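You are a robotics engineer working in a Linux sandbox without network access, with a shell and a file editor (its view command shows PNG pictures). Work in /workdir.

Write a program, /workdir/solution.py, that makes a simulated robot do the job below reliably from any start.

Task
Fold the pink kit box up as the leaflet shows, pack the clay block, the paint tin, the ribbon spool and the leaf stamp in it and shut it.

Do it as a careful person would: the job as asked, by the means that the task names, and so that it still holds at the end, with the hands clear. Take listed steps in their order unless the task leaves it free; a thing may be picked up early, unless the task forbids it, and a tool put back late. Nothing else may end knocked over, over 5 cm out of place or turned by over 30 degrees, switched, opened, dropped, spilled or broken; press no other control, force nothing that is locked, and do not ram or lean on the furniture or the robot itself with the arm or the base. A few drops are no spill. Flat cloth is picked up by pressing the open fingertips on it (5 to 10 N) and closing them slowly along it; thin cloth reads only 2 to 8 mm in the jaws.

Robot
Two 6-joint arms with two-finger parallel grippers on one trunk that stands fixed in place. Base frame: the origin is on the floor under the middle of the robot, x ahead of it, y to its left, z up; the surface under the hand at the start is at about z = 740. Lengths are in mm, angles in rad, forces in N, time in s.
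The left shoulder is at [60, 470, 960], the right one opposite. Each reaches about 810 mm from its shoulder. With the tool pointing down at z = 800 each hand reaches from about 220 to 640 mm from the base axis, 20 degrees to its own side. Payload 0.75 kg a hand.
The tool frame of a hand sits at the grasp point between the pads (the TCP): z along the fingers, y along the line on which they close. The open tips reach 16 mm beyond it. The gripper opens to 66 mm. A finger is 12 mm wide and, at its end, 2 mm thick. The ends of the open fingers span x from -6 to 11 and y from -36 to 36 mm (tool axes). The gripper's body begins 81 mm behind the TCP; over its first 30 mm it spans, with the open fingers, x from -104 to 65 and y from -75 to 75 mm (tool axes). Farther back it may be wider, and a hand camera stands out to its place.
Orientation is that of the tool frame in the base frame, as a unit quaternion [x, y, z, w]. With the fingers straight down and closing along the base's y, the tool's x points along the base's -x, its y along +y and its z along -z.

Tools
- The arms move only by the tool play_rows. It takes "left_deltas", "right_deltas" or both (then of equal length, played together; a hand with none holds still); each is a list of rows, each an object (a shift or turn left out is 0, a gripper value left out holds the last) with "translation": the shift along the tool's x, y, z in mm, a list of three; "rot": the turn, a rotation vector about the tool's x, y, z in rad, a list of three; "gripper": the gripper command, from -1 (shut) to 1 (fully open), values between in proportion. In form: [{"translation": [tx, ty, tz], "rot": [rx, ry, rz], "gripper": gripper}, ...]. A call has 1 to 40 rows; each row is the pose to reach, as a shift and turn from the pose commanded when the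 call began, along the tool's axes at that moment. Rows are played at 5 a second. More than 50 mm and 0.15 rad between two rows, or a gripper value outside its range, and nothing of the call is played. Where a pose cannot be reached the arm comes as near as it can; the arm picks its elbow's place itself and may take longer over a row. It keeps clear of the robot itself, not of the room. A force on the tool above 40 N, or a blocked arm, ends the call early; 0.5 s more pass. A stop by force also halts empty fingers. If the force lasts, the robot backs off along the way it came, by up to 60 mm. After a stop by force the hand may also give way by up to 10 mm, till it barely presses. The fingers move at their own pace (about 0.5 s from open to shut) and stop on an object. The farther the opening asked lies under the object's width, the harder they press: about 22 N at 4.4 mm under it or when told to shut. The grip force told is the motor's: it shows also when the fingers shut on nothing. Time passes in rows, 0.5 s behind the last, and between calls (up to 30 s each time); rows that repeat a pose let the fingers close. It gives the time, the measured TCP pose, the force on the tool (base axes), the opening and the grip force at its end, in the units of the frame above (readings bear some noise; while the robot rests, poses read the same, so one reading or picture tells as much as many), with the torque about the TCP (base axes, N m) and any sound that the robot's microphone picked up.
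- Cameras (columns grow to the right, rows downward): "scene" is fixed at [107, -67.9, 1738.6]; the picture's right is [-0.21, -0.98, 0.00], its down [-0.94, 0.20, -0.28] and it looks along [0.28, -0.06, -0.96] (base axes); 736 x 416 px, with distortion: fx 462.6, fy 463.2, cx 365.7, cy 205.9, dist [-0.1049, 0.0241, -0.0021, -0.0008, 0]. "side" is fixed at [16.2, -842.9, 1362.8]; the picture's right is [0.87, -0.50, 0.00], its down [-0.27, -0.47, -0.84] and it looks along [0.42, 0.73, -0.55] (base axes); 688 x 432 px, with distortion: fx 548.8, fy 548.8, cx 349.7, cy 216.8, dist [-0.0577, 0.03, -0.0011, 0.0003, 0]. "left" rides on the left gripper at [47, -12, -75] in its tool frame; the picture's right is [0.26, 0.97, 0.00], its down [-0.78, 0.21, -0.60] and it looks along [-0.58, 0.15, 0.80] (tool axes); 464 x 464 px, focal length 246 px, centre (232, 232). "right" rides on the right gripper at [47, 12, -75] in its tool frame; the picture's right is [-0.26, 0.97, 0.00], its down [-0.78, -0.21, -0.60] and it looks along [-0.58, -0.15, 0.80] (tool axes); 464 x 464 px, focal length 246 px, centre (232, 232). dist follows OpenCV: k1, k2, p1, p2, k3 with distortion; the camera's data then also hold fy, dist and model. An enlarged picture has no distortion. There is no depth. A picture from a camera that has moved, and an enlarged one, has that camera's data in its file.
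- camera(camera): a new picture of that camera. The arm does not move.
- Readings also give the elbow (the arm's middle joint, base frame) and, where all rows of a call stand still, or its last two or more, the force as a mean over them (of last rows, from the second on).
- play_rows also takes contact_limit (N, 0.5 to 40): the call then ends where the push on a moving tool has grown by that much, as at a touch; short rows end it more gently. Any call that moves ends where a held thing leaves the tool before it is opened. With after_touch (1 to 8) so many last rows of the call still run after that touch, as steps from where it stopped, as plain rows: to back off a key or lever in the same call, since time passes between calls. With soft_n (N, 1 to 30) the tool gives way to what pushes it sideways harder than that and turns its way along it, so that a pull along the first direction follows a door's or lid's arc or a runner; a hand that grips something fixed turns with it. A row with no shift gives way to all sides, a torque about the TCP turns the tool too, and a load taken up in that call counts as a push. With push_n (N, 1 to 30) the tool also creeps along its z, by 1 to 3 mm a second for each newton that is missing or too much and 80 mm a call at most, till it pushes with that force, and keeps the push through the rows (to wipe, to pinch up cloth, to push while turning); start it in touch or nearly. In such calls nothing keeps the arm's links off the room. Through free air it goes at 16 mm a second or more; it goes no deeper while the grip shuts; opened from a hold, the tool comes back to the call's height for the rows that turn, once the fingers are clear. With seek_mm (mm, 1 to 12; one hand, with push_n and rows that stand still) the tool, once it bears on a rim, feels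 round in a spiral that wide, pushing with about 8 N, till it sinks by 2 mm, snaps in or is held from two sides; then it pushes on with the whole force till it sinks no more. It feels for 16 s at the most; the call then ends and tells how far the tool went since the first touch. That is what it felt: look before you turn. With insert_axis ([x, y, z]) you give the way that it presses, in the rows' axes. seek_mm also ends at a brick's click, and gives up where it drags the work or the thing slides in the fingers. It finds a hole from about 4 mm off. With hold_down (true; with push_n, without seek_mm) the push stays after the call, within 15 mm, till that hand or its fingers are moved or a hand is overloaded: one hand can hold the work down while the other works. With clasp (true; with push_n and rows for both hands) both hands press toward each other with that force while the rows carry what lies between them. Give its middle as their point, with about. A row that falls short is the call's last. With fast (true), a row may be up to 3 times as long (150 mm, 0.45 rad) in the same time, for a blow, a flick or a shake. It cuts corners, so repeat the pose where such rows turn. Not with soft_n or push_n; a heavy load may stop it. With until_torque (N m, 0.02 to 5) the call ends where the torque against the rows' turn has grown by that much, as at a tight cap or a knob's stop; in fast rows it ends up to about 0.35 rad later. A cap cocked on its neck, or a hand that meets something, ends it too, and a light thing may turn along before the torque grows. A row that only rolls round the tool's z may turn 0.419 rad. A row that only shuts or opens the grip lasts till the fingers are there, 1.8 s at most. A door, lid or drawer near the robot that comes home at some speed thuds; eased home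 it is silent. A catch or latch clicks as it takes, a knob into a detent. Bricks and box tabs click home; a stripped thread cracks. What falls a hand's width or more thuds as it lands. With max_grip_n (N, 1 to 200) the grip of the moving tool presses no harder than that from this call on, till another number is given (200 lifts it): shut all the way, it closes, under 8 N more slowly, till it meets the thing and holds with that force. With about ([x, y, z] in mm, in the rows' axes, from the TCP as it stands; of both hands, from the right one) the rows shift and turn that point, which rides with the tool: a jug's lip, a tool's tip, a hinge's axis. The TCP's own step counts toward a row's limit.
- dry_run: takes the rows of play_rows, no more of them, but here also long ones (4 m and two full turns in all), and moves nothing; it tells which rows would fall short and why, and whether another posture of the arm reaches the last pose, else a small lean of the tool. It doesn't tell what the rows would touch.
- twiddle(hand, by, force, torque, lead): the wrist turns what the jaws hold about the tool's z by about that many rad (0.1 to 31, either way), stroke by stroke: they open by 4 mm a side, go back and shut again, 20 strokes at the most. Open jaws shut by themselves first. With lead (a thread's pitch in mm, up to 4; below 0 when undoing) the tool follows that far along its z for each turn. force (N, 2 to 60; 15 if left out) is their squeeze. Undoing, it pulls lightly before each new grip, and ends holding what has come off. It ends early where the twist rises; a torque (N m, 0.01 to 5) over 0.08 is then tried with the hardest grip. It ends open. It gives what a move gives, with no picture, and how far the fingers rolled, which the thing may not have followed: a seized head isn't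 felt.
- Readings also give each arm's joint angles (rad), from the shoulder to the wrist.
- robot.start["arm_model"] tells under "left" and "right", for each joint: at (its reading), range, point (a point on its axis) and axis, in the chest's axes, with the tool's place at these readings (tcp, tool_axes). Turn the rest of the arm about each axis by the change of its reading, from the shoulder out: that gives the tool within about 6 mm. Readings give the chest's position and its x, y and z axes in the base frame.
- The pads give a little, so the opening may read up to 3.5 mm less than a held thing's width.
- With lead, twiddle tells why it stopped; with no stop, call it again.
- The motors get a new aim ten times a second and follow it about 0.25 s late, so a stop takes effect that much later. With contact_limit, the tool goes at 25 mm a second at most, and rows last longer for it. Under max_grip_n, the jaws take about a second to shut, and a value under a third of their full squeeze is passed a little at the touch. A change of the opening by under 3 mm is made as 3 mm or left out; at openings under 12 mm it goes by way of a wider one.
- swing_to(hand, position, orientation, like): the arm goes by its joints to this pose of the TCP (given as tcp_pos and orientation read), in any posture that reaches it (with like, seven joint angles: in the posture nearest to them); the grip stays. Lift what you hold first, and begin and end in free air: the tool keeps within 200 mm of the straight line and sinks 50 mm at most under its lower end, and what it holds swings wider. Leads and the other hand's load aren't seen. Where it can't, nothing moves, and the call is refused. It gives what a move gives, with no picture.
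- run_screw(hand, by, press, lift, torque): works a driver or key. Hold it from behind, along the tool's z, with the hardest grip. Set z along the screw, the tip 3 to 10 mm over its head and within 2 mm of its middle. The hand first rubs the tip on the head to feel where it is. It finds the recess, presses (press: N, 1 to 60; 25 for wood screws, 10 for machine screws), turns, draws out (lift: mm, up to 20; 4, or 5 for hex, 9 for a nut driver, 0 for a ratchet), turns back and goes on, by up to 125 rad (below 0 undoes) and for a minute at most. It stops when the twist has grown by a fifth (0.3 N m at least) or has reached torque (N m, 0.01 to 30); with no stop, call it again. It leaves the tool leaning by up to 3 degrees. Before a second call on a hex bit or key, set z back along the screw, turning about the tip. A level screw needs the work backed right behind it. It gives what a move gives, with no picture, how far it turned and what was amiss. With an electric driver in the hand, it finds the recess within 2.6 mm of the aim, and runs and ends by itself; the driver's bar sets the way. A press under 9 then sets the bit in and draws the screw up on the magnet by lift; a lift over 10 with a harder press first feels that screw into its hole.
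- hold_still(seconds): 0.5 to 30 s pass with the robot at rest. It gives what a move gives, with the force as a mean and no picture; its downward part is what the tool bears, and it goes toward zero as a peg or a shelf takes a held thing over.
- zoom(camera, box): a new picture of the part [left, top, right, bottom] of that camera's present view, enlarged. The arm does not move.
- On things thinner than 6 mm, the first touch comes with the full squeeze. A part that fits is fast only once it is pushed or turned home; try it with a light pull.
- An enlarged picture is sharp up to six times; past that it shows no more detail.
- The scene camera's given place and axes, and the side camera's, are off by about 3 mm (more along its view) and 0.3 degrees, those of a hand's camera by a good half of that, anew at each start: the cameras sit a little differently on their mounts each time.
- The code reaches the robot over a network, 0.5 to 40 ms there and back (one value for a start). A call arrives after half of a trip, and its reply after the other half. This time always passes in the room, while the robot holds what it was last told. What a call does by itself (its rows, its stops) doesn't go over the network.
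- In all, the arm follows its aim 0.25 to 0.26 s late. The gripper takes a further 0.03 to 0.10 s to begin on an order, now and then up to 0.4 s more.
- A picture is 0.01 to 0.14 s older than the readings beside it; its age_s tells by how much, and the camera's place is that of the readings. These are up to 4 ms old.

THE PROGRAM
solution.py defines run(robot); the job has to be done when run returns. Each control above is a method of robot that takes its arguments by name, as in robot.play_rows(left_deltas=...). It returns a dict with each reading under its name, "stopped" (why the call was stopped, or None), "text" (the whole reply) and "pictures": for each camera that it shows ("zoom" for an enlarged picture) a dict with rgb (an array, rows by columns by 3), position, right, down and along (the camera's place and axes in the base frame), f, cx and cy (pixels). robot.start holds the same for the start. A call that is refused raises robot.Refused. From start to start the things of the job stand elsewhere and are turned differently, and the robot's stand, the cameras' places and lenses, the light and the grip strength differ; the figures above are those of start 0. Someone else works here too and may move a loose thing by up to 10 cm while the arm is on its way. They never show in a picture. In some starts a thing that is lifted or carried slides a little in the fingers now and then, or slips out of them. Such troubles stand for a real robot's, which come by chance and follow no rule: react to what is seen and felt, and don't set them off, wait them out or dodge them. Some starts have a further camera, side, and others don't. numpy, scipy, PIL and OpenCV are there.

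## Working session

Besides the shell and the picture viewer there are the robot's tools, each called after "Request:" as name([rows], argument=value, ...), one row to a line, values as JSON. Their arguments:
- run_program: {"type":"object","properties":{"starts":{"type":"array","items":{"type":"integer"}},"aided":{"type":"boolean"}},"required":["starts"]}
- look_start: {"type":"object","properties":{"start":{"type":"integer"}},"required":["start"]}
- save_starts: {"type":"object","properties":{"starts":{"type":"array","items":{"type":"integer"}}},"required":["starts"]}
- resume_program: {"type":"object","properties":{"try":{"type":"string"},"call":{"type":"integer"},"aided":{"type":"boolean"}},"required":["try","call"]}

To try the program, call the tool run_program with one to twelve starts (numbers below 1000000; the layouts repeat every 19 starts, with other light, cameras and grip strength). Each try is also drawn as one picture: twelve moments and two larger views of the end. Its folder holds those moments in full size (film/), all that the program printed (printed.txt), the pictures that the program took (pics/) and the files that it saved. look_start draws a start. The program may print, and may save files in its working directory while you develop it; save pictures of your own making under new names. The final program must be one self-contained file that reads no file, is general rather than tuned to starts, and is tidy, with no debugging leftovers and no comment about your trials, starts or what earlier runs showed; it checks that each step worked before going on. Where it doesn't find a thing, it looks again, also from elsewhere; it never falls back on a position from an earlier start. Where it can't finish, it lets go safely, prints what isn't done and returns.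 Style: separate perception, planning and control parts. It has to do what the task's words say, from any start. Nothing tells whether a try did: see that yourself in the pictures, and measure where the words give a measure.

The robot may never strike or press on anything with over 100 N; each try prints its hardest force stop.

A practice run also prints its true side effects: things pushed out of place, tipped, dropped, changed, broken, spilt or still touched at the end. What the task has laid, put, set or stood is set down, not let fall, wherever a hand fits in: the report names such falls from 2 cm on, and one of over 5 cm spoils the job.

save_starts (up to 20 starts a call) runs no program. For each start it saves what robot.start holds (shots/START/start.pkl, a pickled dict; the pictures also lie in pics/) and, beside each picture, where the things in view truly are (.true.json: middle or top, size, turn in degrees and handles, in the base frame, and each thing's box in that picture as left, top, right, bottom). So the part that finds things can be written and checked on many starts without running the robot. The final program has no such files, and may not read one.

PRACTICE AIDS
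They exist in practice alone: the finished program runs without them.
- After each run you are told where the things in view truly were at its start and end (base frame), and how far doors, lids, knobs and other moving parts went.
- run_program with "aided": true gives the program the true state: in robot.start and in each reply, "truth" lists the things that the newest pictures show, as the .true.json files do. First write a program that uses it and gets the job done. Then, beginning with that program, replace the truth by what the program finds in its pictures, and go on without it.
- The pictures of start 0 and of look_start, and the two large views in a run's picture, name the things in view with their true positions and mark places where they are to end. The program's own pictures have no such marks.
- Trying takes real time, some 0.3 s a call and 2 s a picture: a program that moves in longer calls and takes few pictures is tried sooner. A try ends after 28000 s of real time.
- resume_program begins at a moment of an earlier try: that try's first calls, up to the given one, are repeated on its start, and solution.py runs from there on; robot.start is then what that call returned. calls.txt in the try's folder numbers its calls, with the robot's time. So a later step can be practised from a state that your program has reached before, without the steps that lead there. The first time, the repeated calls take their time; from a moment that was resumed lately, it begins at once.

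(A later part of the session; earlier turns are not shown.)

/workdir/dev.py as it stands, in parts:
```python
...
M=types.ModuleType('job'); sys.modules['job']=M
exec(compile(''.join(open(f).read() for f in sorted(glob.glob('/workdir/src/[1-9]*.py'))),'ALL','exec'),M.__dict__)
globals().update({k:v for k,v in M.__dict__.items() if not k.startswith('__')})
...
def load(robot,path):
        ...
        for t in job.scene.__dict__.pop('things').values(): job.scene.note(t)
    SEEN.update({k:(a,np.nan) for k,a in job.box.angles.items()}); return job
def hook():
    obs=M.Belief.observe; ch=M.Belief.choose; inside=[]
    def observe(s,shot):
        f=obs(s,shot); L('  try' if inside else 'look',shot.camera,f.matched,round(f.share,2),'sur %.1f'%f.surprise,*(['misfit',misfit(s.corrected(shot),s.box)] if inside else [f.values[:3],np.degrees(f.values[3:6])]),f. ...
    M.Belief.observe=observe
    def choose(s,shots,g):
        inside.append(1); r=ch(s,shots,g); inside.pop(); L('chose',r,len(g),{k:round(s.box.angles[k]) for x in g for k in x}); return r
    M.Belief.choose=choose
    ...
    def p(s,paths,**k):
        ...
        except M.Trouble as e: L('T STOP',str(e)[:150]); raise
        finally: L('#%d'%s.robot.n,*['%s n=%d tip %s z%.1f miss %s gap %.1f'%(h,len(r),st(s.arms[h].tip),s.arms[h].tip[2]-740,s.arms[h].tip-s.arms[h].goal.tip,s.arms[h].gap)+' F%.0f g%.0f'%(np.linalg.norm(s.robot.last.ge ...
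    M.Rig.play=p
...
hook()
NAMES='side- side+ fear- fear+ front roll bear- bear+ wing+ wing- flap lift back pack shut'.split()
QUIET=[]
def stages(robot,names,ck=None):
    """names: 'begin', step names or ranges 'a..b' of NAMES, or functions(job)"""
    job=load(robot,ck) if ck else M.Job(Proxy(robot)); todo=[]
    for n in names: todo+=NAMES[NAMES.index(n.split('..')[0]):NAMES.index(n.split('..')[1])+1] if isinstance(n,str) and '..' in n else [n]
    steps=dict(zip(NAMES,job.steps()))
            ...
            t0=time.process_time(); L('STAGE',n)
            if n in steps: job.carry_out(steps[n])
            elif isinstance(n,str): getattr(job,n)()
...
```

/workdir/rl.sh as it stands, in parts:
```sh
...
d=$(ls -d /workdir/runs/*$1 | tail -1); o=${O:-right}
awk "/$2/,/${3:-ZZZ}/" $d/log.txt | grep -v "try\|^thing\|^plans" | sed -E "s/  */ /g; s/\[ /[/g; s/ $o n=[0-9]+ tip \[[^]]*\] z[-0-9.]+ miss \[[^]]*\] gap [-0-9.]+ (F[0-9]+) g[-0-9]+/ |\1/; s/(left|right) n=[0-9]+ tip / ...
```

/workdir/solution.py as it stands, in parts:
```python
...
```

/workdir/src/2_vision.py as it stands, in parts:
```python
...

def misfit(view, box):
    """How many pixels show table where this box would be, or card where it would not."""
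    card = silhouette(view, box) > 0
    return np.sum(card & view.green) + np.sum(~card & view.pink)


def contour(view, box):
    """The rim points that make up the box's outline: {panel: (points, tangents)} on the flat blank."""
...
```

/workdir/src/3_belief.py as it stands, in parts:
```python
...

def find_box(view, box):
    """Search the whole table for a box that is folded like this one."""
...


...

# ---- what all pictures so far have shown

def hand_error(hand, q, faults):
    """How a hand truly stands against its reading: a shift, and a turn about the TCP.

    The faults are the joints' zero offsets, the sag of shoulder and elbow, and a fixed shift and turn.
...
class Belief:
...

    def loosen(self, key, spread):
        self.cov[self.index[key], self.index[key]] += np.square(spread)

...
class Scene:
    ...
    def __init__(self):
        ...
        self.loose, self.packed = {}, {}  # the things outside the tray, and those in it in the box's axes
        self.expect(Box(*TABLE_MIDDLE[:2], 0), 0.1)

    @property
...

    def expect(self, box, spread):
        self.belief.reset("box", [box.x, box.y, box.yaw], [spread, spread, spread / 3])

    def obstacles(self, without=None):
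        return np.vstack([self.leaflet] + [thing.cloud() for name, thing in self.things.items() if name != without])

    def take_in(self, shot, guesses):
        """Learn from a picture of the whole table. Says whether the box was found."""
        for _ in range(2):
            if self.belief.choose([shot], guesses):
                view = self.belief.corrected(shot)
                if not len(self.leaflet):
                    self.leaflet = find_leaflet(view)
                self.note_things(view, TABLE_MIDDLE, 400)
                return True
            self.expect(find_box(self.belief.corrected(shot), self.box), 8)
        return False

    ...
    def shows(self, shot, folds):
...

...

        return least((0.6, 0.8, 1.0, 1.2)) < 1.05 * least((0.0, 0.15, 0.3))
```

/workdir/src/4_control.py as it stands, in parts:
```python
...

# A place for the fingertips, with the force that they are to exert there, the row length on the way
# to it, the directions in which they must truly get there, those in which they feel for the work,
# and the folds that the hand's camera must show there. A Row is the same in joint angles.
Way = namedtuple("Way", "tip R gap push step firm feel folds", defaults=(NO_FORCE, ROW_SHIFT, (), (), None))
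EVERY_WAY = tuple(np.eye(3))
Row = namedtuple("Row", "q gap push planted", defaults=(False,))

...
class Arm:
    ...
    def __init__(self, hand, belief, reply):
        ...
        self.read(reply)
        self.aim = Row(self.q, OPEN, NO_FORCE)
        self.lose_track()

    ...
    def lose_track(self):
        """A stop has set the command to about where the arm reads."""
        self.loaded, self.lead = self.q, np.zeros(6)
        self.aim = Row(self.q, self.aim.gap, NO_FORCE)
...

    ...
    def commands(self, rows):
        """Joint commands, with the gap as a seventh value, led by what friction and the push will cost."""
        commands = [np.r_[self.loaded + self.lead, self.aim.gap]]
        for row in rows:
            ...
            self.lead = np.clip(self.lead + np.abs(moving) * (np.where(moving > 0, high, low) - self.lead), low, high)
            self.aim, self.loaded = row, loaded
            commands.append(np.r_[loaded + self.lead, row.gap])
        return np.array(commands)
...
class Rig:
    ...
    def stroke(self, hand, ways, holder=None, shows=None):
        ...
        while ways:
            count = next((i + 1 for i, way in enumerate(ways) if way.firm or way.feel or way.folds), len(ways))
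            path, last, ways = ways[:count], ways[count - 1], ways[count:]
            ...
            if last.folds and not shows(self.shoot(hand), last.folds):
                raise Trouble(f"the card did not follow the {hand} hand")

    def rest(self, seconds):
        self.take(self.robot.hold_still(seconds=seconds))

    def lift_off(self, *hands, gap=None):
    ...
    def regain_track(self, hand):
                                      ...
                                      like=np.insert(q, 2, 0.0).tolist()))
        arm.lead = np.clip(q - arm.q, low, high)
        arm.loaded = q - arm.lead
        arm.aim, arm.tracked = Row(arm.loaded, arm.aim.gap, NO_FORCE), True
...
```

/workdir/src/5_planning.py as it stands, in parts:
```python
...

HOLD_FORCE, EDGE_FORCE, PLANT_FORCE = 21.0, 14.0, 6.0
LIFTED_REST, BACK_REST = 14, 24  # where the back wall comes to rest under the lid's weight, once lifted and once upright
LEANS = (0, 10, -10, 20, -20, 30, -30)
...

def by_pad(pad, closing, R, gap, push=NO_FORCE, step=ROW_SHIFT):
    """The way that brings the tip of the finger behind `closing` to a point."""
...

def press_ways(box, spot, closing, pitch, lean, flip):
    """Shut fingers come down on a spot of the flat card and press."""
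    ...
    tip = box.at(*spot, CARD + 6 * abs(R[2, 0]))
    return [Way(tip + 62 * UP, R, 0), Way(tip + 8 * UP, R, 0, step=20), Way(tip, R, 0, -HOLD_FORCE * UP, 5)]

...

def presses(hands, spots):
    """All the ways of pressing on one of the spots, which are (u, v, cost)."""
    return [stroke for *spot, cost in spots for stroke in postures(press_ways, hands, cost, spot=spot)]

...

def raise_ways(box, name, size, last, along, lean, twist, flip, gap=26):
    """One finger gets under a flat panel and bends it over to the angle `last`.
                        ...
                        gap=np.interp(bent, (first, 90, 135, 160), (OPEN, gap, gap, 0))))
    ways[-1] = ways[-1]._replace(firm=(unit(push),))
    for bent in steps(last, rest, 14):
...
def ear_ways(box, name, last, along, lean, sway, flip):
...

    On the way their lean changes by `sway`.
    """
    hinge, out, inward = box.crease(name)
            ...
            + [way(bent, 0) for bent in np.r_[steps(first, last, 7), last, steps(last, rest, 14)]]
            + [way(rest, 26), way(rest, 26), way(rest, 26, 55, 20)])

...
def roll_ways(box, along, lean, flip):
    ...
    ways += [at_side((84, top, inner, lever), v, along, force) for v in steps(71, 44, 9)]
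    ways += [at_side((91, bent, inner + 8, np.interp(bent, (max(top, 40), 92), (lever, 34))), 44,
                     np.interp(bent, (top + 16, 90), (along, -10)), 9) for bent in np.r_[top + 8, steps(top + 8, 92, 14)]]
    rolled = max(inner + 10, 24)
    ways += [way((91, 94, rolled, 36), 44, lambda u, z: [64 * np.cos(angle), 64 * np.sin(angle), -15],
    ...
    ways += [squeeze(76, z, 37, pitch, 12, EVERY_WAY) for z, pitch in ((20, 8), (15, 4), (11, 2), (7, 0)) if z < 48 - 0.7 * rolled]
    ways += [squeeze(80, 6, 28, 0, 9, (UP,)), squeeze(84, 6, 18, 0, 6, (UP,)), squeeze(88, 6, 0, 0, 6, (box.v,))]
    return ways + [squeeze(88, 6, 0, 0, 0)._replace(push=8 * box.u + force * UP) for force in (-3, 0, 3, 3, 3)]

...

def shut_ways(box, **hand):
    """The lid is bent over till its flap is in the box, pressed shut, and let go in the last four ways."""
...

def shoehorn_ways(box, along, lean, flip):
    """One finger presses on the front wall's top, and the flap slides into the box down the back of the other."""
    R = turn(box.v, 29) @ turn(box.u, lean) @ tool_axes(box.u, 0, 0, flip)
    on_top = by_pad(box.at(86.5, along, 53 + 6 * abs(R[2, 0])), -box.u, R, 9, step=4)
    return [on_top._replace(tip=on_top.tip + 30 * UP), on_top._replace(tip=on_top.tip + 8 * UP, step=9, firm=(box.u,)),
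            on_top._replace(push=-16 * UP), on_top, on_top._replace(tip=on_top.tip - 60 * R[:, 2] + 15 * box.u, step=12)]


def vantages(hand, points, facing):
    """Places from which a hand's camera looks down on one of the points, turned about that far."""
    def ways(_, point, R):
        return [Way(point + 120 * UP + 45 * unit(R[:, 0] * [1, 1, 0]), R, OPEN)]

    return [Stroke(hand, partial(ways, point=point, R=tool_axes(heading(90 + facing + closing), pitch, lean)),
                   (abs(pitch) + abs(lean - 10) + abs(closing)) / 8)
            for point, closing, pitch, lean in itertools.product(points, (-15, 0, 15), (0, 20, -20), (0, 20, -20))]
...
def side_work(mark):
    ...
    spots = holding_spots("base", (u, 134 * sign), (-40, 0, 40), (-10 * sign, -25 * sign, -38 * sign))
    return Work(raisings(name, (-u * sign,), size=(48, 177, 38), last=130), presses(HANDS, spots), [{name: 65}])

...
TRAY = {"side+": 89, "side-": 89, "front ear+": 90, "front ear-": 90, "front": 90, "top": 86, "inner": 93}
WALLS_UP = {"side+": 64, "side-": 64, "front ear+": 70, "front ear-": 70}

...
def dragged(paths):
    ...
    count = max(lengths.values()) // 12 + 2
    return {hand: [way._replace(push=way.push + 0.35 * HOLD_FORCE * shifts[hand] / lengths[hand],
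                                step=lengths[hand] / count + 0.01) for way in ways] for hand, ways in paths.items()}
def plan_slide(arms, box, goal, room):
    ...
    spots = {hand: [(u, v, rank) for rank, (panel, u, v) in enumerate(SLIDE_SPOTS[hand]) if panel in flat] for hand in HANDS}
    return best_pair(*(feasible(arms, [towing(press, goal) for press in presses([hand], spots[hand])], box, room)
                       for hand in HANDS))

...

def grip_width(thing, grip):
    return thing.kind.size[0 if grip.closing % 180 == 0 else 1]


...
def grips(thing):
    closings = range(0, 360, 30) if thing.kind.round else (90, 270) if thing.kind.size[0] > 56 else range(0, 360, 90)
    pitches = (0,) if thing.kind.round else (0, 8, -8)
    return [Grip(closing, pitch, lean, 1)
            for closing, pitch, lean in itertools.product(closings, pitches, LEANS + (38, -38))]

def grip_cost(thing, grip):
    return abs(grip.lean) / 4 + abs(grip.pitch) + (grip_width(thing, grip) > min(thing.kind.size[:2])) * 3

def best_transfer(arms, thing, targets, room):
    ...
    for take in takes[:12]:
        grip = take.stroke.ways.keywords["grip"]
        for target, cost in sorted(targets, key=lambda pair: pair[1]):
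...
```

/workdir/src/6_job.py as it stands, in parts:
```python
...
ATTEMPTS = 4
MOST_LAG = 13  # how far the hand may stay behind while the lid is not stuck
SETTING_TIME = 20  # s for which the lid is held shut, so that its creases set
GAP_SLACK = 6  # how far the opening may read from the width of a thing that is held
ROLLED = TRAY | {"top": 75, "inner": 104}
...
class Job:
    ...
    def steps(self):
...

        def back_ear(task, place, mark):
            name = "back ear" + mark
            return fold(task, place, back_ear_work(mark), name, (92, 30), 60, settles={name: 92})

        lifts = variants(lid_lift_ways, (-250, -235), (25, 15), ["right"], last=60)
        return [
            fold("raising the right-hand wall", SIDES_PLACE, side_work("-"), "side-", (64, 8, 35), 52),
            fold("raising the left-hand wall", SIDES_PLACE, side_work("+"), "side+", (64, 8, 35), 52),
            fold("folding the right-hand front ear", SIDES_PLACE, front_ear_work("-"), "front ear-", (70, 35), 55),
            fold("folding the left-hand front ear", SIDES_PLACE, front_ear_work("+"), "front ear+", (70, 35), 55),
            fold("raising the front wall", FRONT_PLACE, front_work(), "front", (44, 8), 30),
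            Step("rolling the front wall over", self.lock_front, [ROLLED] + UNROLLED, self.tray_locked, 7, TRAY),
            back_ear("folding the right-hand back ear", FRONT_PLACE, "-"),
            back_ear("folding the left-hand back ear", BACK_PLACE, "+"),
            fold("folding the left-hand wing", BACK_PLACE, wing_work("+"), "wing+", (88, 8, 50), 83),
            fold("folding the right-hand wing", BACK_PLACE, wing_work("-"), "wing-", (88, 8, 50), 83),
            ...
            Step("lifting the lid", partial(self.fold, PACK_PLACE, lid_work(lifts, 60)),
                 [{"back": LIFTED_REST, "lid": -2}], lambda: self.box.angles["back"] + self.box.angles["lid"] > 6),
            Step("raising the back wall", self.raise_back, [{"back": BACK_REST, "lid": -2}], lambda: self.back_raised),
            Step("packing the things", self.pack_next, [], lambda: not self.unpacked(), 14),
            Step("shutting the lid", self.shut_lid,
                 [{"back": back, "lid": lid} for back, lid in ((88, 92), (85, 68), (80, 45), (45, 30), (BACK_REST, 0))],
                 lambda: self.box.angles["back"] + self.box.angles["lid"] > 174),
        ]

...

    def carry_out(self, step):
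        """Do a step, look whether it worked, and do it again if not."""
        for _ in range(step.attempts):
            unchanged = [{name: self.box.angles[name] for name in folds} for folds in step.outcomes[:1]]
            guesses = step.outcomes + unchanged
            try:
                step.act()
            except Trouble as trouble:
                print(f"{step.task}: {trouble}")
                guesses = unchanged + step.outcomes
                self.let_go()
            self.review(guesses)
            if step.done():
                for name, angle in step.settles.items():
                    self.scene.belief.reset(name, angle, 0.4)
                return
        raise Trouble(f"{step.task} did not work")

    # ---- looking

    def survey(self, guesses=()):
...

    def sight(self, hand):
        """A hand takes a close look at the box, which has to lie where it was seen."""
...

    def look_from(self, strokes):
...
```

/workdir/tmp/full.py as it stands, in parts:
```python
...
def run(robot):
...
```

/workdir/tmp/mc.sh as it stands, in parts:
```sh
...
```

```bash
cd /workdir && cat > tmp/ed.py <<'EOF'
import re
def sub(path,old,new,count=1):
    s=open('/workdir/'+path).read()
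    assert s.count(old)>=1,(path,old[:60])
    assert count!=1 or s.count(old)==1,('many',path,old[:60])
    open('/workdir/'+path,'w').write(s.replace(old,new))
def redef(path,name,new,indent=''):
    """replace a def (up to the next def/blank top-level line of the same indent)"""
    s=open('/workdir/'+path).read()
    m=re.search(r'^%sdef %s\(.*?(?=^\n*(?:%s)\S|\Z)'%(indent,name,'|'.join([indent,''])),s[0:],re.S|re.M)
    i=m.start(); j=re.search(r'\n\n+(?=(?:%s)\S)|\n\Z'%('|'.join([indent,''])),s[i:]).start()+i
    open('/workdir/'+path,'w').write(s[:i]+new.strip('\n')+s[j:])
G,V,B,C,P,J='src/1_geometry.py src/2_vision.py src/3_belief.py src/4_control.py src/5_planning.py src/6_job.py'.split()
EOF
python3 - <<'EOF'
exec(open('/workdir/tmp/ed.py').read())
redef(V,'misfit','''
def misfit(view, box):
    """The area in square mm that shows table well inside this box's outline, or card well outside it."""
    card, scale = silhouette(view, box), (view.origin[2] - TABLE_Z) / view.focal[0]
    kernel = np.ones((2 * max(round(1.2 / scale), 1) + 1,) * 2, np.uint8)
    return scale ** 2 * (view.green[cv2.erode(card, kernel) > 0].sum() + view.pink[cv2.dilate(card, kernel) == 0].sum())
''')
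redef(B,'find_box','''
def find_box(view, box, twist):
    """Search the whole table for a box that is folded like this one, and turned from it by `twist` at most."""
    spacing, half = 4.0, 95
    grid = table_grid(TABLE_MIDDLE, 620, spacing, TABLE_Z)
    evidence = view.sample(view.pink.astype(np.float32) - view.green, grid)
    best = (-np.inf, box)
    for yaw in box.yaw + np.arange(-twist, twist, 4):
        shape = np.zeros((2 * half + 1,) * 2, np.float32)
        for outline in box.moved(box.x, box.y, yaw).outlines().values():
            shadow = view.origin + (outline - view.origin) * (TABLE_Z - view.origin[2]) / (outline - view.origin)[:, 2:]
            cv2.fillPoly(shape, [np.round((shadow - box.origin)[:, 1::-1] / spacing + half).astype(np.int32)], 1.0)
        _, score, _, (column, row) = cv2.minMaxLoc(cv2.matchTemplate(evidence, shape, cv2.TM_CCORR))
        if score > best[0]:
            best = (score, box.moved(*grid[row + half, column + half, :2], yaw))
    return best[1]
''')
sub(B,'''    def loosen(self, key, spread):''','''    def expect(self, box, spread):
        self.reset("box", [box.x, box.y, box.yaw], [spread, spread, spread / 3])

    def loosen(self, key, spread):''')
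redef(B,'choose','''
    def choose(self, shots, guesses, twist=0):
        """Go on with the first guess about the folds, or with one that explains the pictures clearly better.

        With a twist, the box is searched for anew. Says whether it fitted in all the pictures.
        """
        trials = []
        for folds in guesses:
            trial = copy.deepcopy(self)
            for name, angle in folds.items():
                trial.reset(name, angle, 12)
            if twist:
                trial.expect(find_box(trial.corrected(shots[0]), trial.box, twist), 8)
            fitted = [trial.observe(shot).good for shot in shots]
            cost = sum(misfit(trial.corrected(shot), trial.box) for shot in shots)
            trials.append((cost + CLEARLY * bool(trials), all(fitted), trial))
        _, fitted, trial = min(trials, key=lambda entry: entry[0])
        self.mean, self.cov = trial.mean, trial.cov
        return fitted
''','    ')
sub(B,'''# ---- what all pictures so far have shown
''','''# ---- what all pictures so far have shown

CLEARLY = 60  # a difference in misfit that is more than noise

''')
sub(B,'''        self.expect(Box(*TABLE_MIDDLE[:2], 0), 0.1)
''','''        self.most_twist = 180             # how far the box may be turned from how it was last seen
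''')
sub(B,'''    def expect(self, box, spread):
        self.belief.reset("box", [box.x, box.y, box.yaw], [spread, spread, spread / 3])

''','')
redef(B,'take_in','''
    def take_in(self, shot, guesses):
        """Learn from a picture of the whole table. Says whether the box was found."""
        if not (self.belief.choose([shot], guesses) or self.belief.choose([shot], guesses, self.most_twist)):
            return False
        view, self.most_twist = self.belief.corrected(shot), 60
        if not len(self.leaflet):
            self.leaflet = find_leaflet(view)
        self.note_things(view, TABLE_MIDDLE, 400)
        return True
''','    ')
sub(B,"< 1.05 * least((0.0, 0.15, 0.3))","< least((0.0, 0.15, 0.3)) + CLEARLY")
sub(J,'self.scene.expect(','self.scene.belief.expect(',0)
redef(J,'sight','''
    def sight(self, hand):
        """A hand takes a close look at the box, which has to lie where it was seen."""
        shot, belief = self.rig.shoot(hand), self.scene.belief
        if not belief.observe(shot).good and misfit(belief.corrected(shot), self.box) > 3 * CLEARLY:
            raise Trouble(f"the {hand} hand does not see the box where it lay")
''','    ')
# control
sub(C,'''# A place for the fingertips, with the force that they are to exert there, the row length on the way
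# to it, the directions in which they must truly get there, those in which they feel for the work,
# and the folds that the hand's camera must show there. A Row is the same in joint angles.
Way = namedtuple("Way", "tip R gap push step firm feel folds", defaults=(NO_FORCE, ROW_SHIFT, (), (), None))''',
'''# A place for the fingertips, with the force that they are to exert there, the row length on the way
# to it, the directions in which they must truly get there, those in which they feel for the work,
# the folds that the hand's camera must show there, the seconds that they stay there, and the part of
# the stroke that it belongs to. A Row is the same in joint angles.
Way = namedtuple("Way", "tip R gap push step firm feel folds dwell part",
                 defaults=(NO_FORCE, ROW_SHIFT, (), (), None, 0, ""))''')
sub(C,'''        self.aim = Row(self.q, OPEN, NO_FORCE)
        self.lose_track()''','''        self.aim, self.lead = Row(self.q, OPEN, NO_FORCE), np.zeros(6)
        self.lose_track()''')
sub(C,"self.loaded, self.lead = self.q, np.zeros(6)","self.command = self.loaded = self.q")
sub(C,"commands = [np.r_[self.loaded + self.lead, self.aim.gap]]","commands = [np.r_[self.command, self.aim.gap]]")
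sub(C,'''            self.aim, self.loaded = row, loaded
            commands.append(np.r_[loaded + self.lead, row.gap])''','''            self.aim, self.loaded, self.command = row, loaded, loaded + self.lead
            commands.append(np.r_[self.command, row.gap])''')
sub(C,'''        arm.lead = np.clip(q - arm.q, low, high)
''','''        arm.command, arm.lead = q, np.clip(q - arm.q, low, high)
''')
sub(C,"if way.firm or way.feel or way.folds), len(ways))","if way.firm or way.feel or way.folds or way.dwell), len(ways))")
sub(C,'''                raise Trouble(f"the card did not follow the {hand} hand")

    def rest(self, seconds):
        self.take(self.robot.hold_still(seconds=seconds))
''','''                raise Trouble(f"the card did not follow the {hand} hand")
            if last.dwell:
                self.take(self.robot.hold_still(seconds=last.dwell))
''')
# planning
sub(P,"def raise_ways(box, name, size, last, along, lean, twist, flip, gap=26):","def raise_ways(box, name, size, last, along, lean, twist, flip, gap=26, dwell=0):")
sub(P,"ways[-1] = ways[-1]._replace(firm=(unit(push),))","ways[-1] = ways[-1]._replace(firm=(unit(push),), dwell=dwell)")
sub(P,"HOLD_FORCE, EDGE_FORCE, PLANT_FORCE = 21.0, 14.0, 6.0\n","HOLD_FORCE, SLIDE_FORCE, EDGE_FORCE, PLANT_FORCE = 21.0, 17.0, 14.0, 6.0\nSETTING_TIME = 25  # s for which a crease is held, so that it sets and springs back less\n")
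sub(P,"size=(48, 177, 38), last=130), presses(HANDS, spots), [{name: 65}])","size=(48, 177, 38), last=130, dwell=SETTING_TIME),\n                presses(HANDS, spots), [{name: 78}])")
sub(P,'WALLS_UP = {"side+": 64, "side-": 64,','WALLS_UP = {"side+": 75, "side-": 75,')
sub(P,"            + [way(rest, 26), way(rest, 26), way(rest, 26, 55, 20)])","            + [way(rest, 26), way(rest, 26), way(rest, 26, 55, 20), way(first, 28, 55, 30)])")
sub(P,"    On the way their lean changes by `sway`.\n","    On the way their lean changes by `sway`. They end over the place where the ear was.\n")
sub(P,"def press_ways(box, spot, closing, pitch, lean, flip):","def press_ways(box, spot, closing, pitch, lean, flip, force):")
sub(P,"Way(tip, R, 0, -HOLD_FORCE * UP, 5)]","Way(tip, R, 0, -force * UP, 5)]")
sub(P,"def presses(hands, spots):","def presses(hands, spots, force=HOLD_FORCE):")
sub(P,"postures(press_ways, hands, cost, spot=spot)]","postures(press_ways, hands, cost, spot=spot, force=force)]")
sub(P,"0.35 * HOLD_FORCE * shifts","0.35 * SLIDE_FORCE * shifts")
sub(P,'''    return best_pair(*(feasible(arms, [towing(press, goal) for press in presses([hand], spots[hand])], box, room)
                       for hand in HANDS))''','''    strokes = [[towing(press, goal) for press in presses([hand], spots[hand], SLIDE_FORCE)] for hand in HANDS]
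    return best_pair(*(feasible(arms, one_hand, box, room) for one_hand in strokes))''')
sub(P,'''    ways += [at_side((91, bent, inner + 8, np.interp(bent, (max(top, 40), 92), (lever, 34))), 44,
                     np.interp(bent, (top + 16, 90), (along, -10)), 9) for bent in np.r_[top + 8, steps(top + 8, 92, 14)]]
''','''    for bent in np.r_[top + 8, steps(top + 8, 92, 14)]:
        over = at_side((91, bent, inner + 8, np.interp(bent, (max(top, 40), 92), (lever, 34))), 44,
                       np.interp(bent, (top + 16, 90), (along, -10)), 8)
        ways.append(over._replace(push=over.push - 4 * box.v, firm=(box.u, UP)))
''')
sub(P,'''    ways += [squeeze(80, 6, 28, 0, 9, (UP,)), squeeze(84, 6, 18, 0, 6, (UP,)), squeeze(88, 6, 0, 0, 6, (box.v,))]
    return ways + [squeeze(88, 6, 0, 0, 0)._replace(push=8 * box.u + force * UP) for force in (-3, 0, 3, 3, 3)]''',
'''    ways += [squeeze(80, 6, 28, 0, 9, (UP,)), squeeze(84, 6, 18, 0, 4, (box.v,))]
    return ways + [squeeze(88, 6, 0, 0, 0)._replace(push=8 * box.u + force * UP, part="squeeze") for force in (-3, 0, 3, 3, 3, 3)]''')
redef(P,'shut_ways','''
def pressing_ways(box, **hand):
    """The lid, with its flap in the box, is pressed shut till its creases have set."""
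    shut = on_lid(box, 90, 90, force=0, **hand)
    high, low = (shut._replace(tip=shut.tip + rise * UP, step=step) for rise, step in ((60, 25), (20, 5)))
    return [high] + named("press", [shut._replace(push=-10 * UP, step=6, dwell=SETTING_TIME), shut, low, high])


def shut_ways(box, **hand):
    """The lid is bent over till its flap hangs before the front wall, then on till it is in the box, and pressed shut."""
    return (named("over", lid_ways(box, 50, **hand)) + named("near", [on_lid(box, 90, bent, **hand) for bent in (50, 56, 61)])
            + named("in", [on_lid(box, 90, bent, **hand) for bent in steps(61, 84, 4)]) + pressing_ways(box, **hand)[1:])
''')
redef(P,'shoehorn_ways','''
def shoehorn_ways(box, along, lean, flip):
    """One finger presses on the front wall's top, and the back of the other scoops the flap into the box.

    The hand leans far out while the flap comes down past the thick part of the finger, and then stands up.
    """
    def way(tilt, force=0.0, rise=0.0, step=4):
        R = turn(box.v, tilt) @ turn(box.u, lean) @ tool_axes(box.u, 0, 0, flip)
        return by_pad(box.at(86.5, along, 53 + rise + 6 * abs(R[2, 0])), -box.u, R, 9, -force * UP, step)

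    last = way(29)
    return (named("down", [way(44, rise=30), way(44, rise=8, step=9)._replace(firm=(box.u,))])
            + named("out", [way(44, 16)]) + named("scoop", [way(tilt, 16) for tilt in steps(44, 29, 3)])
            + named("away", [last, last._replace(tip=last.tip - 50 * last.R[:, 2] + 25 * box.u, step=12)]))
''')
sub(P,'''def by_pad(''','''def named(part, ways):
    return [way._replace(part=part) for way in ways]


def part_of(ways, *parts):
    return [way for way in ways if way.part in parts]


def by_pad(''')
sub(P,'''def grip_width(thing, grip):
    return thing.kind.size[0 if grip.closing % 180 == 0 else 1]
''','''def squared(thing, grip):
    """The grip once the closing jaws have turned the thing square between them."""
    return grip if thing.kind.round else grip._replace(closing=90 * round(grip.closing / 90))


def grip_width(thing, grip):
    return thing.kind.size[0 if squared(thing, grip).closing % 180 == 0 else 1]
''')
sub(P,'''    pitches = (0,) if thing.kind.round else (0, 8, -8)
    return [Grip(closing, pitch, lean, 1)
            for closing, pitch, lean in itertools.product(closings, pitches, LEANS + (38, -38))]''',
'''    skews, pitches = ((0,), (0,)) if thing.kind.round else ((0, 16, -16), (0, 8, -8))
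    return [Grip(closing + skew, pitch, lean, 1)
            for closing, skew, pitch, lean in itertools.product(closings, skews, pitches, LEANS + (38, -38))]''')
sub(P,'''    return abs(grip.lean) / 4 + abs(grip.pitch) + (grip_width(thing, grip) > min(thing.kind.size[:2])) * 3''',
'''    skew, lengthwise = grip.closing - squared(thing, grip).closing, grip_width(thing, grip) > min(thing.kind.size[:2])
    return abs(grip.lean) / 4 + abs(grip.pitch) + abs(skew) * 0.7 + 3 * lengthwise''')
sub(P,'grip = take.stroke.ways.keywords["grip"]','grip = squared(thing, take.stroke.ways.keywords["grip"])')
# job
sub(J,'''MOST_LAG = 13  # how far the hand may stay behind while the lid is not stuck
SETTING_TIME = 20  # s for which the lid is held shut, so that its creases set
''','''MOST_LAG = 6  # how far the hand may stay above its way while the lid is not stuck
''')
sub(J,'"side-", (64, 8, 35), 52)','"side-", (78, 8, 40), 60)'); sub(J,'"side+", (64, 8, 35), 52)','"side+", (78, 8, 40), 60)')
sub(J,'''            fold("folding the right-hand front ear", SIDES_PLACE, front_ear_work("-"), "front ear-", (70, 35), 55),
            fold("folding the left-hand front ear", SIDES_PLACE, front_ear_work("+"), "front ear+", (70, 35), 55),
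''','''            ear("folding the right-hand front ear", SIDES_PLACE, front_ear_work("-"), "front ear-", 68),
            ear("folding the left-hand front ear", SIDES_PLACE, front_ear_work("+"), "front ear+", 68),
''')
sub(J,'''            back_ear("folding the right-hand back ear", FRONT_PLACE, "-"),
            back_ear("folding the left-hand back ear", BACK_PLACE, "+"),
''','''            ear("folding the right-hand back ear", FRONT_PLACE, back_ear_work("-"), "back ear-", 92, 30),
            ear("folding the left-hand back ear", BACK_PLACE, back_ear_work("+"), "back ear+", 92, 30),
''')
sub(J,'''        def back_ear(task, place, mark):
            name = "back ear" + mark
            return fold(task, place, back_ear_work(mark), name, (92, 30), 60, settles={name: 92})
''','''        def ear(task, place, work, name, *angles):
            return fold(task, place, work, name, angles, angles[0] - 32, settles={name: angles[0]})
''')
sub(J,'''                 lambda: self.box.angles["back"] + self.box.angles["lid"] > 174),
''','''                 lambda: self.lid_slope() > 166),
            Step("pressing the lid down", self.press_lid, [{"back": 88, "lid": 92}], lambda: self.lid_slope() > 175),
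''')
sub(J,'lambda: self.box.angles["back"] + self.box.angles["lid"] > 6)','lambda: self.lid_slope() > 6)')
redef(J,'carry_out','''
    def carry_out(self, step):
        """Do a step, look whether it worked, and do it again if not."""
        for _ in range(step.attempts):
            if step.done():
                break
            unchanged = [{name: self.box.angles[name] for name in folds} for folds in step.outcomes[:1]]
            guesses = step.outcomes + unchanged
            try:
                step.act()
            except Trouble as trouble:
                print(f"{step.task}: {trouble}")
                guesses = unchanged + step.outcomes
                self.let_go()
            self.review(guesses)
        if not step.done():
            raise Trouble(f"{step.task} did not work")
        for name, angle in step.settles.items():
            self.scene.belief.reset(name, angle, 0.4)
''','    ')
sub(J,'''        self.rig.stroke(roll.hand, roll.ways(self.box), prop.hand)
''','''        ways = roll.ways(self.box)
        self.rig.stroke(roll.hand, ways, prop.hand)
        for _ in range(3):
            if self.arms[roll.hand].gap > ROLLED_WALL:
                self.rig.stroke(roll.hand, part_of(ways, "squeeze"), prop.hand)
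''')
sub(J,'GAP_SLACK = 6 ','ROLLED_WALL = 14  # the opening reads no more than this on the rolled front wall\nGAP_SLACK = 6 ')
redef(J,'shut_lid','''
    def lid_slope(self):
        return self.box.angles["back"] + self.box.angles["lid"]

    def shut_lid(self):
        """One hand pushes the lid over, while the other holds the tray and guides the flap into it."""
        push, guide = self.get_ready(PACK_PLACE, shut_work())
        self.sight(guide.hand)
        pushing, guiding = push.ways(self.box), guide.ways(self.box)
        self.rig.stroke(guide.hand, part_of(guiding, "down", "out"))
        self.rig.stroke(push.hand, part_of(pushing, "over"))
        for _ in range(3):
            if self.lid_follows(push.hand, part_of(pushing, "near")):
                self.rig.stroke(guide.hand, part_of(guiding, "scoop"))
                if self.lid_follows(push.hand, part_of(pushing, "in")):
                    self.rig.stroke(guide.hand, part_of(guiding, "away"))
                    self.rig.stroke(push.hand, part_of(pushing, "press"))
                    return
            self.rig.stroke(push.hand, part_of(pushing, "near")[:1])
            self.rig.stroke(guide.hand, part_of(guiding, "out"))
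        self.rig.stroke(guide.hand, part_of(guiding, "away"))
        raise Trouble("the lid does not go down")

    def lid_follows(self, hand, ways):
        """Push the lid down way by way, but stop where it is stuck."""
        for way in ways:
            self.rig.stroke(hand, [way])
            if self.arms[hand].tip[2] - way.tip[2] > MOST_LAG:
                return False
        return True

    def press_lid(self):
        stroke = best(feasible(self.arms, lid_pushes(pressing_ways), self.box, Room(self.scene.obstacles())))
        self.approach(stroke)
        self.rig.stroke(stroke.hand, stroke.ways(self.box))
''','    ')
# dev
sub('dev.py',"back pack shut'.split()","back pack shut press'.split()")
sub('dev.py',"def choose(s,shots,g):\n        inside.append(1); r=ch(s,shots,g);","def choose(s,shots,g,*a):\n        dump(s,shots,g); inside.append(1); r=ch(s,shots,g,*a);")
sub('dev.py',"['misfit',misfit(s.corrected(shot),s.box)]","['m',int(misfit(s.corrected(shot),s.box))]")
sub('dev.py',"' F%.0f g%.0f'%(np.linalg.norm(s.robot.last.get(h+'_wrist_force',0)),s.robot.last.get(h+'_gripper_force',0))","' F%.0f,%.0f,%.0f g%.0f'%(*(np.array(s.robot.last.get(h+'_wrist_force',[0,0,0]))@s.arms[h].belief.box.R),s.robot.last.get(h+'_gripper_force',0))")
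sub('dev.py',"def hook():","""NOW=[]
def dump(b,shots,g):
    if not NOW or len(g)<2 or os.environ.get('PAR'): return
    r=NOW[0]; sh=[]
    for s in shots:
        v=copy.copy(s.view); v.smooth=None; v.rgb=cv2.imencode('.png',v.rgb)[1]; v.pink,v.green=np.packbits(v.pink),np.packbits(v.green); sh.append(s._replace(view=v))
    pickle.dump((b,sh,g,{k:tr(r,k) for k in TN}),open('ch_%03d.pkl'%r.n,'wb'))
def hook():""")
sub('dev.py',"; todo=[]\n","; todo=[]; NOW[:]=[job.rig.robot]\n")
sub('dev.py',"    SEEN.update({k:(a,np.nan) for k,a in job.box.angles.items()}); return job","    job.scene.__dict__.setdefault('most_twist',60)\n    for a in job.arms.values(): a.__dict__.setdefault('command',a.loaded+a.lead)\n    SEEN.update({k:(a,np.nan) for k,a in job.box.angles.items()}); return job")
EOF
sed -i "s/'side-..shut'/'side-..press'/" tmp/full.py; sed -i 's/(F\[0-9\]+) g/(F[-0-9,]+) g/' rl.sh; cat tmp/dry.py
```

```text
"""plan stages offline (dry.py start stages [seed]): the fake robot plays the rows; looks confirm the first guess"""
import sys,os; sys.path.insert(0,'/workdir/tmp'); ck=os.path.abspath(sys.argv[1]) if sys.argv[1].endswith('pkl') else None
wd='/tmp/d%d'%os.getpid() if os.environ.get('PAR') else '/tmp'; os.makedirs(wd,exist_ok=True); os.chdir(wd)
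from fake import Fake
exec(open('/workdir/dev.py').read())
f=Fake(2 if ck else int(sys.argv[1])); open('log.txt','w'); J=[]
if os.environ.get('Q'): QUIET.append(1)
seed=int(os.environ.get('SEED',0)); rng=np.random.default_rng(seed)
T={t['name']:t for t in f.start['truth']}
def choose(s,shots,g):
    for n,a in g[0].items(): s.reset(n,a+rng.normal(0,1.2)*bool(seed)*(a>40),1)
    return True
M.Belief.choose=choose; M.Belief.observe=lambda s,shot:M.Fit(0,0,999,1,0); M.Scene.shows=lambda *a:True
M.Scene.take_in=lambda *a:True; M.GAP_SLACK=M.MOST_LAG=99; M.Rig.shoot=lambda s,c:None; M.Belief.corrected=lambda *a:None
M.find_thing=lambda v,n,*a:(J[0].scene.things[n],1)
def seat(job,f=M.Job.seat_tabs): job.rig.clicks=2; f(job)
M.Job.seat_tabs=seat
ex=M.Scene.expect
def expect(s,b,sp): d=rng.uniform(-1,1,3)*[5,5,2.5]*bool(seed); ex(s,b.moved(b.x+d[0],b.y+d[1],b.yaw+d[2]),sp)
M.Scene.expect=expect
def put(job):
    J.append(job)
    if ck:
        for h,A in job.arms.items(): P=forward(h,A.loaded+A.lead); f.cmd[h]=(P.tcp,P.R)
    else:
        t=T['pink kit box']; ex(job.scene,Box(*t['centre'][:2],t['yaw']-90),1)
        for n in KINDS: job.scene.loose[n]=Thing(n,np.array([*T[n]['centre'][:2],740.]),T[n]['yaw'])
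        job.scene.leaflet=pickle.load(open('/workdir/tmp/leaflets.pkl','rb'))[int(sys.argv[1])]
        B=job.scene.belief
        if seed:
            for h in HANDS: B.mean[B.index[h]]=rng.normal(size=14)*B.ARM*0.7
    if len(sys.argv)>3: exec(sys.argv[3],globals()|{'job':job})
job=stages(f,[put]+sys.argv[2].split(','),ck)
```

```bash
cd /workdir && python3 - <<'EOF'
exec(open('/workdir/tmp/ed.py').read())
sub('tmp/dry.py','M.Scene.expect','M.Belief.expect',0); sub('tmp/dry.py','ex(job.scene,','ex(job.scene.belief,'); sub('tmp/dry.py','def choose(s,shots,g):','def choose(s,shots,g,*a):')
sub('tmp/dry.py','M.GAP_SLACK=','M.ROLLED_WALL=M.GAP_SLACK='); sub('tmp/dry.py',"f=Fake(","os.environ['PAR']='1'; f=Fake(")
EOF
time tmp/mc.sh "7 2" side-..press; python3 tmp/t_margin.py shut 2>&1 | tail -5 | cut -c1-200
```

```text
7 finished|
2 finished|
shut 75/23 49/19 58/21 48/18 43/19 55/21 54/21 chest 55/18 45/19 57/19 55/20
real	0m48.102s
user	1m33.849s
sys	0m0.185s
```

```bash
cd /workdir
cp tmp/full.py solution.py; (tmp/mc.sh "$(seq -s ' ' 0 18)" side-..press 100 > tmp/mc_all.txt 2>&1 &)
```

```text
(no output)
```

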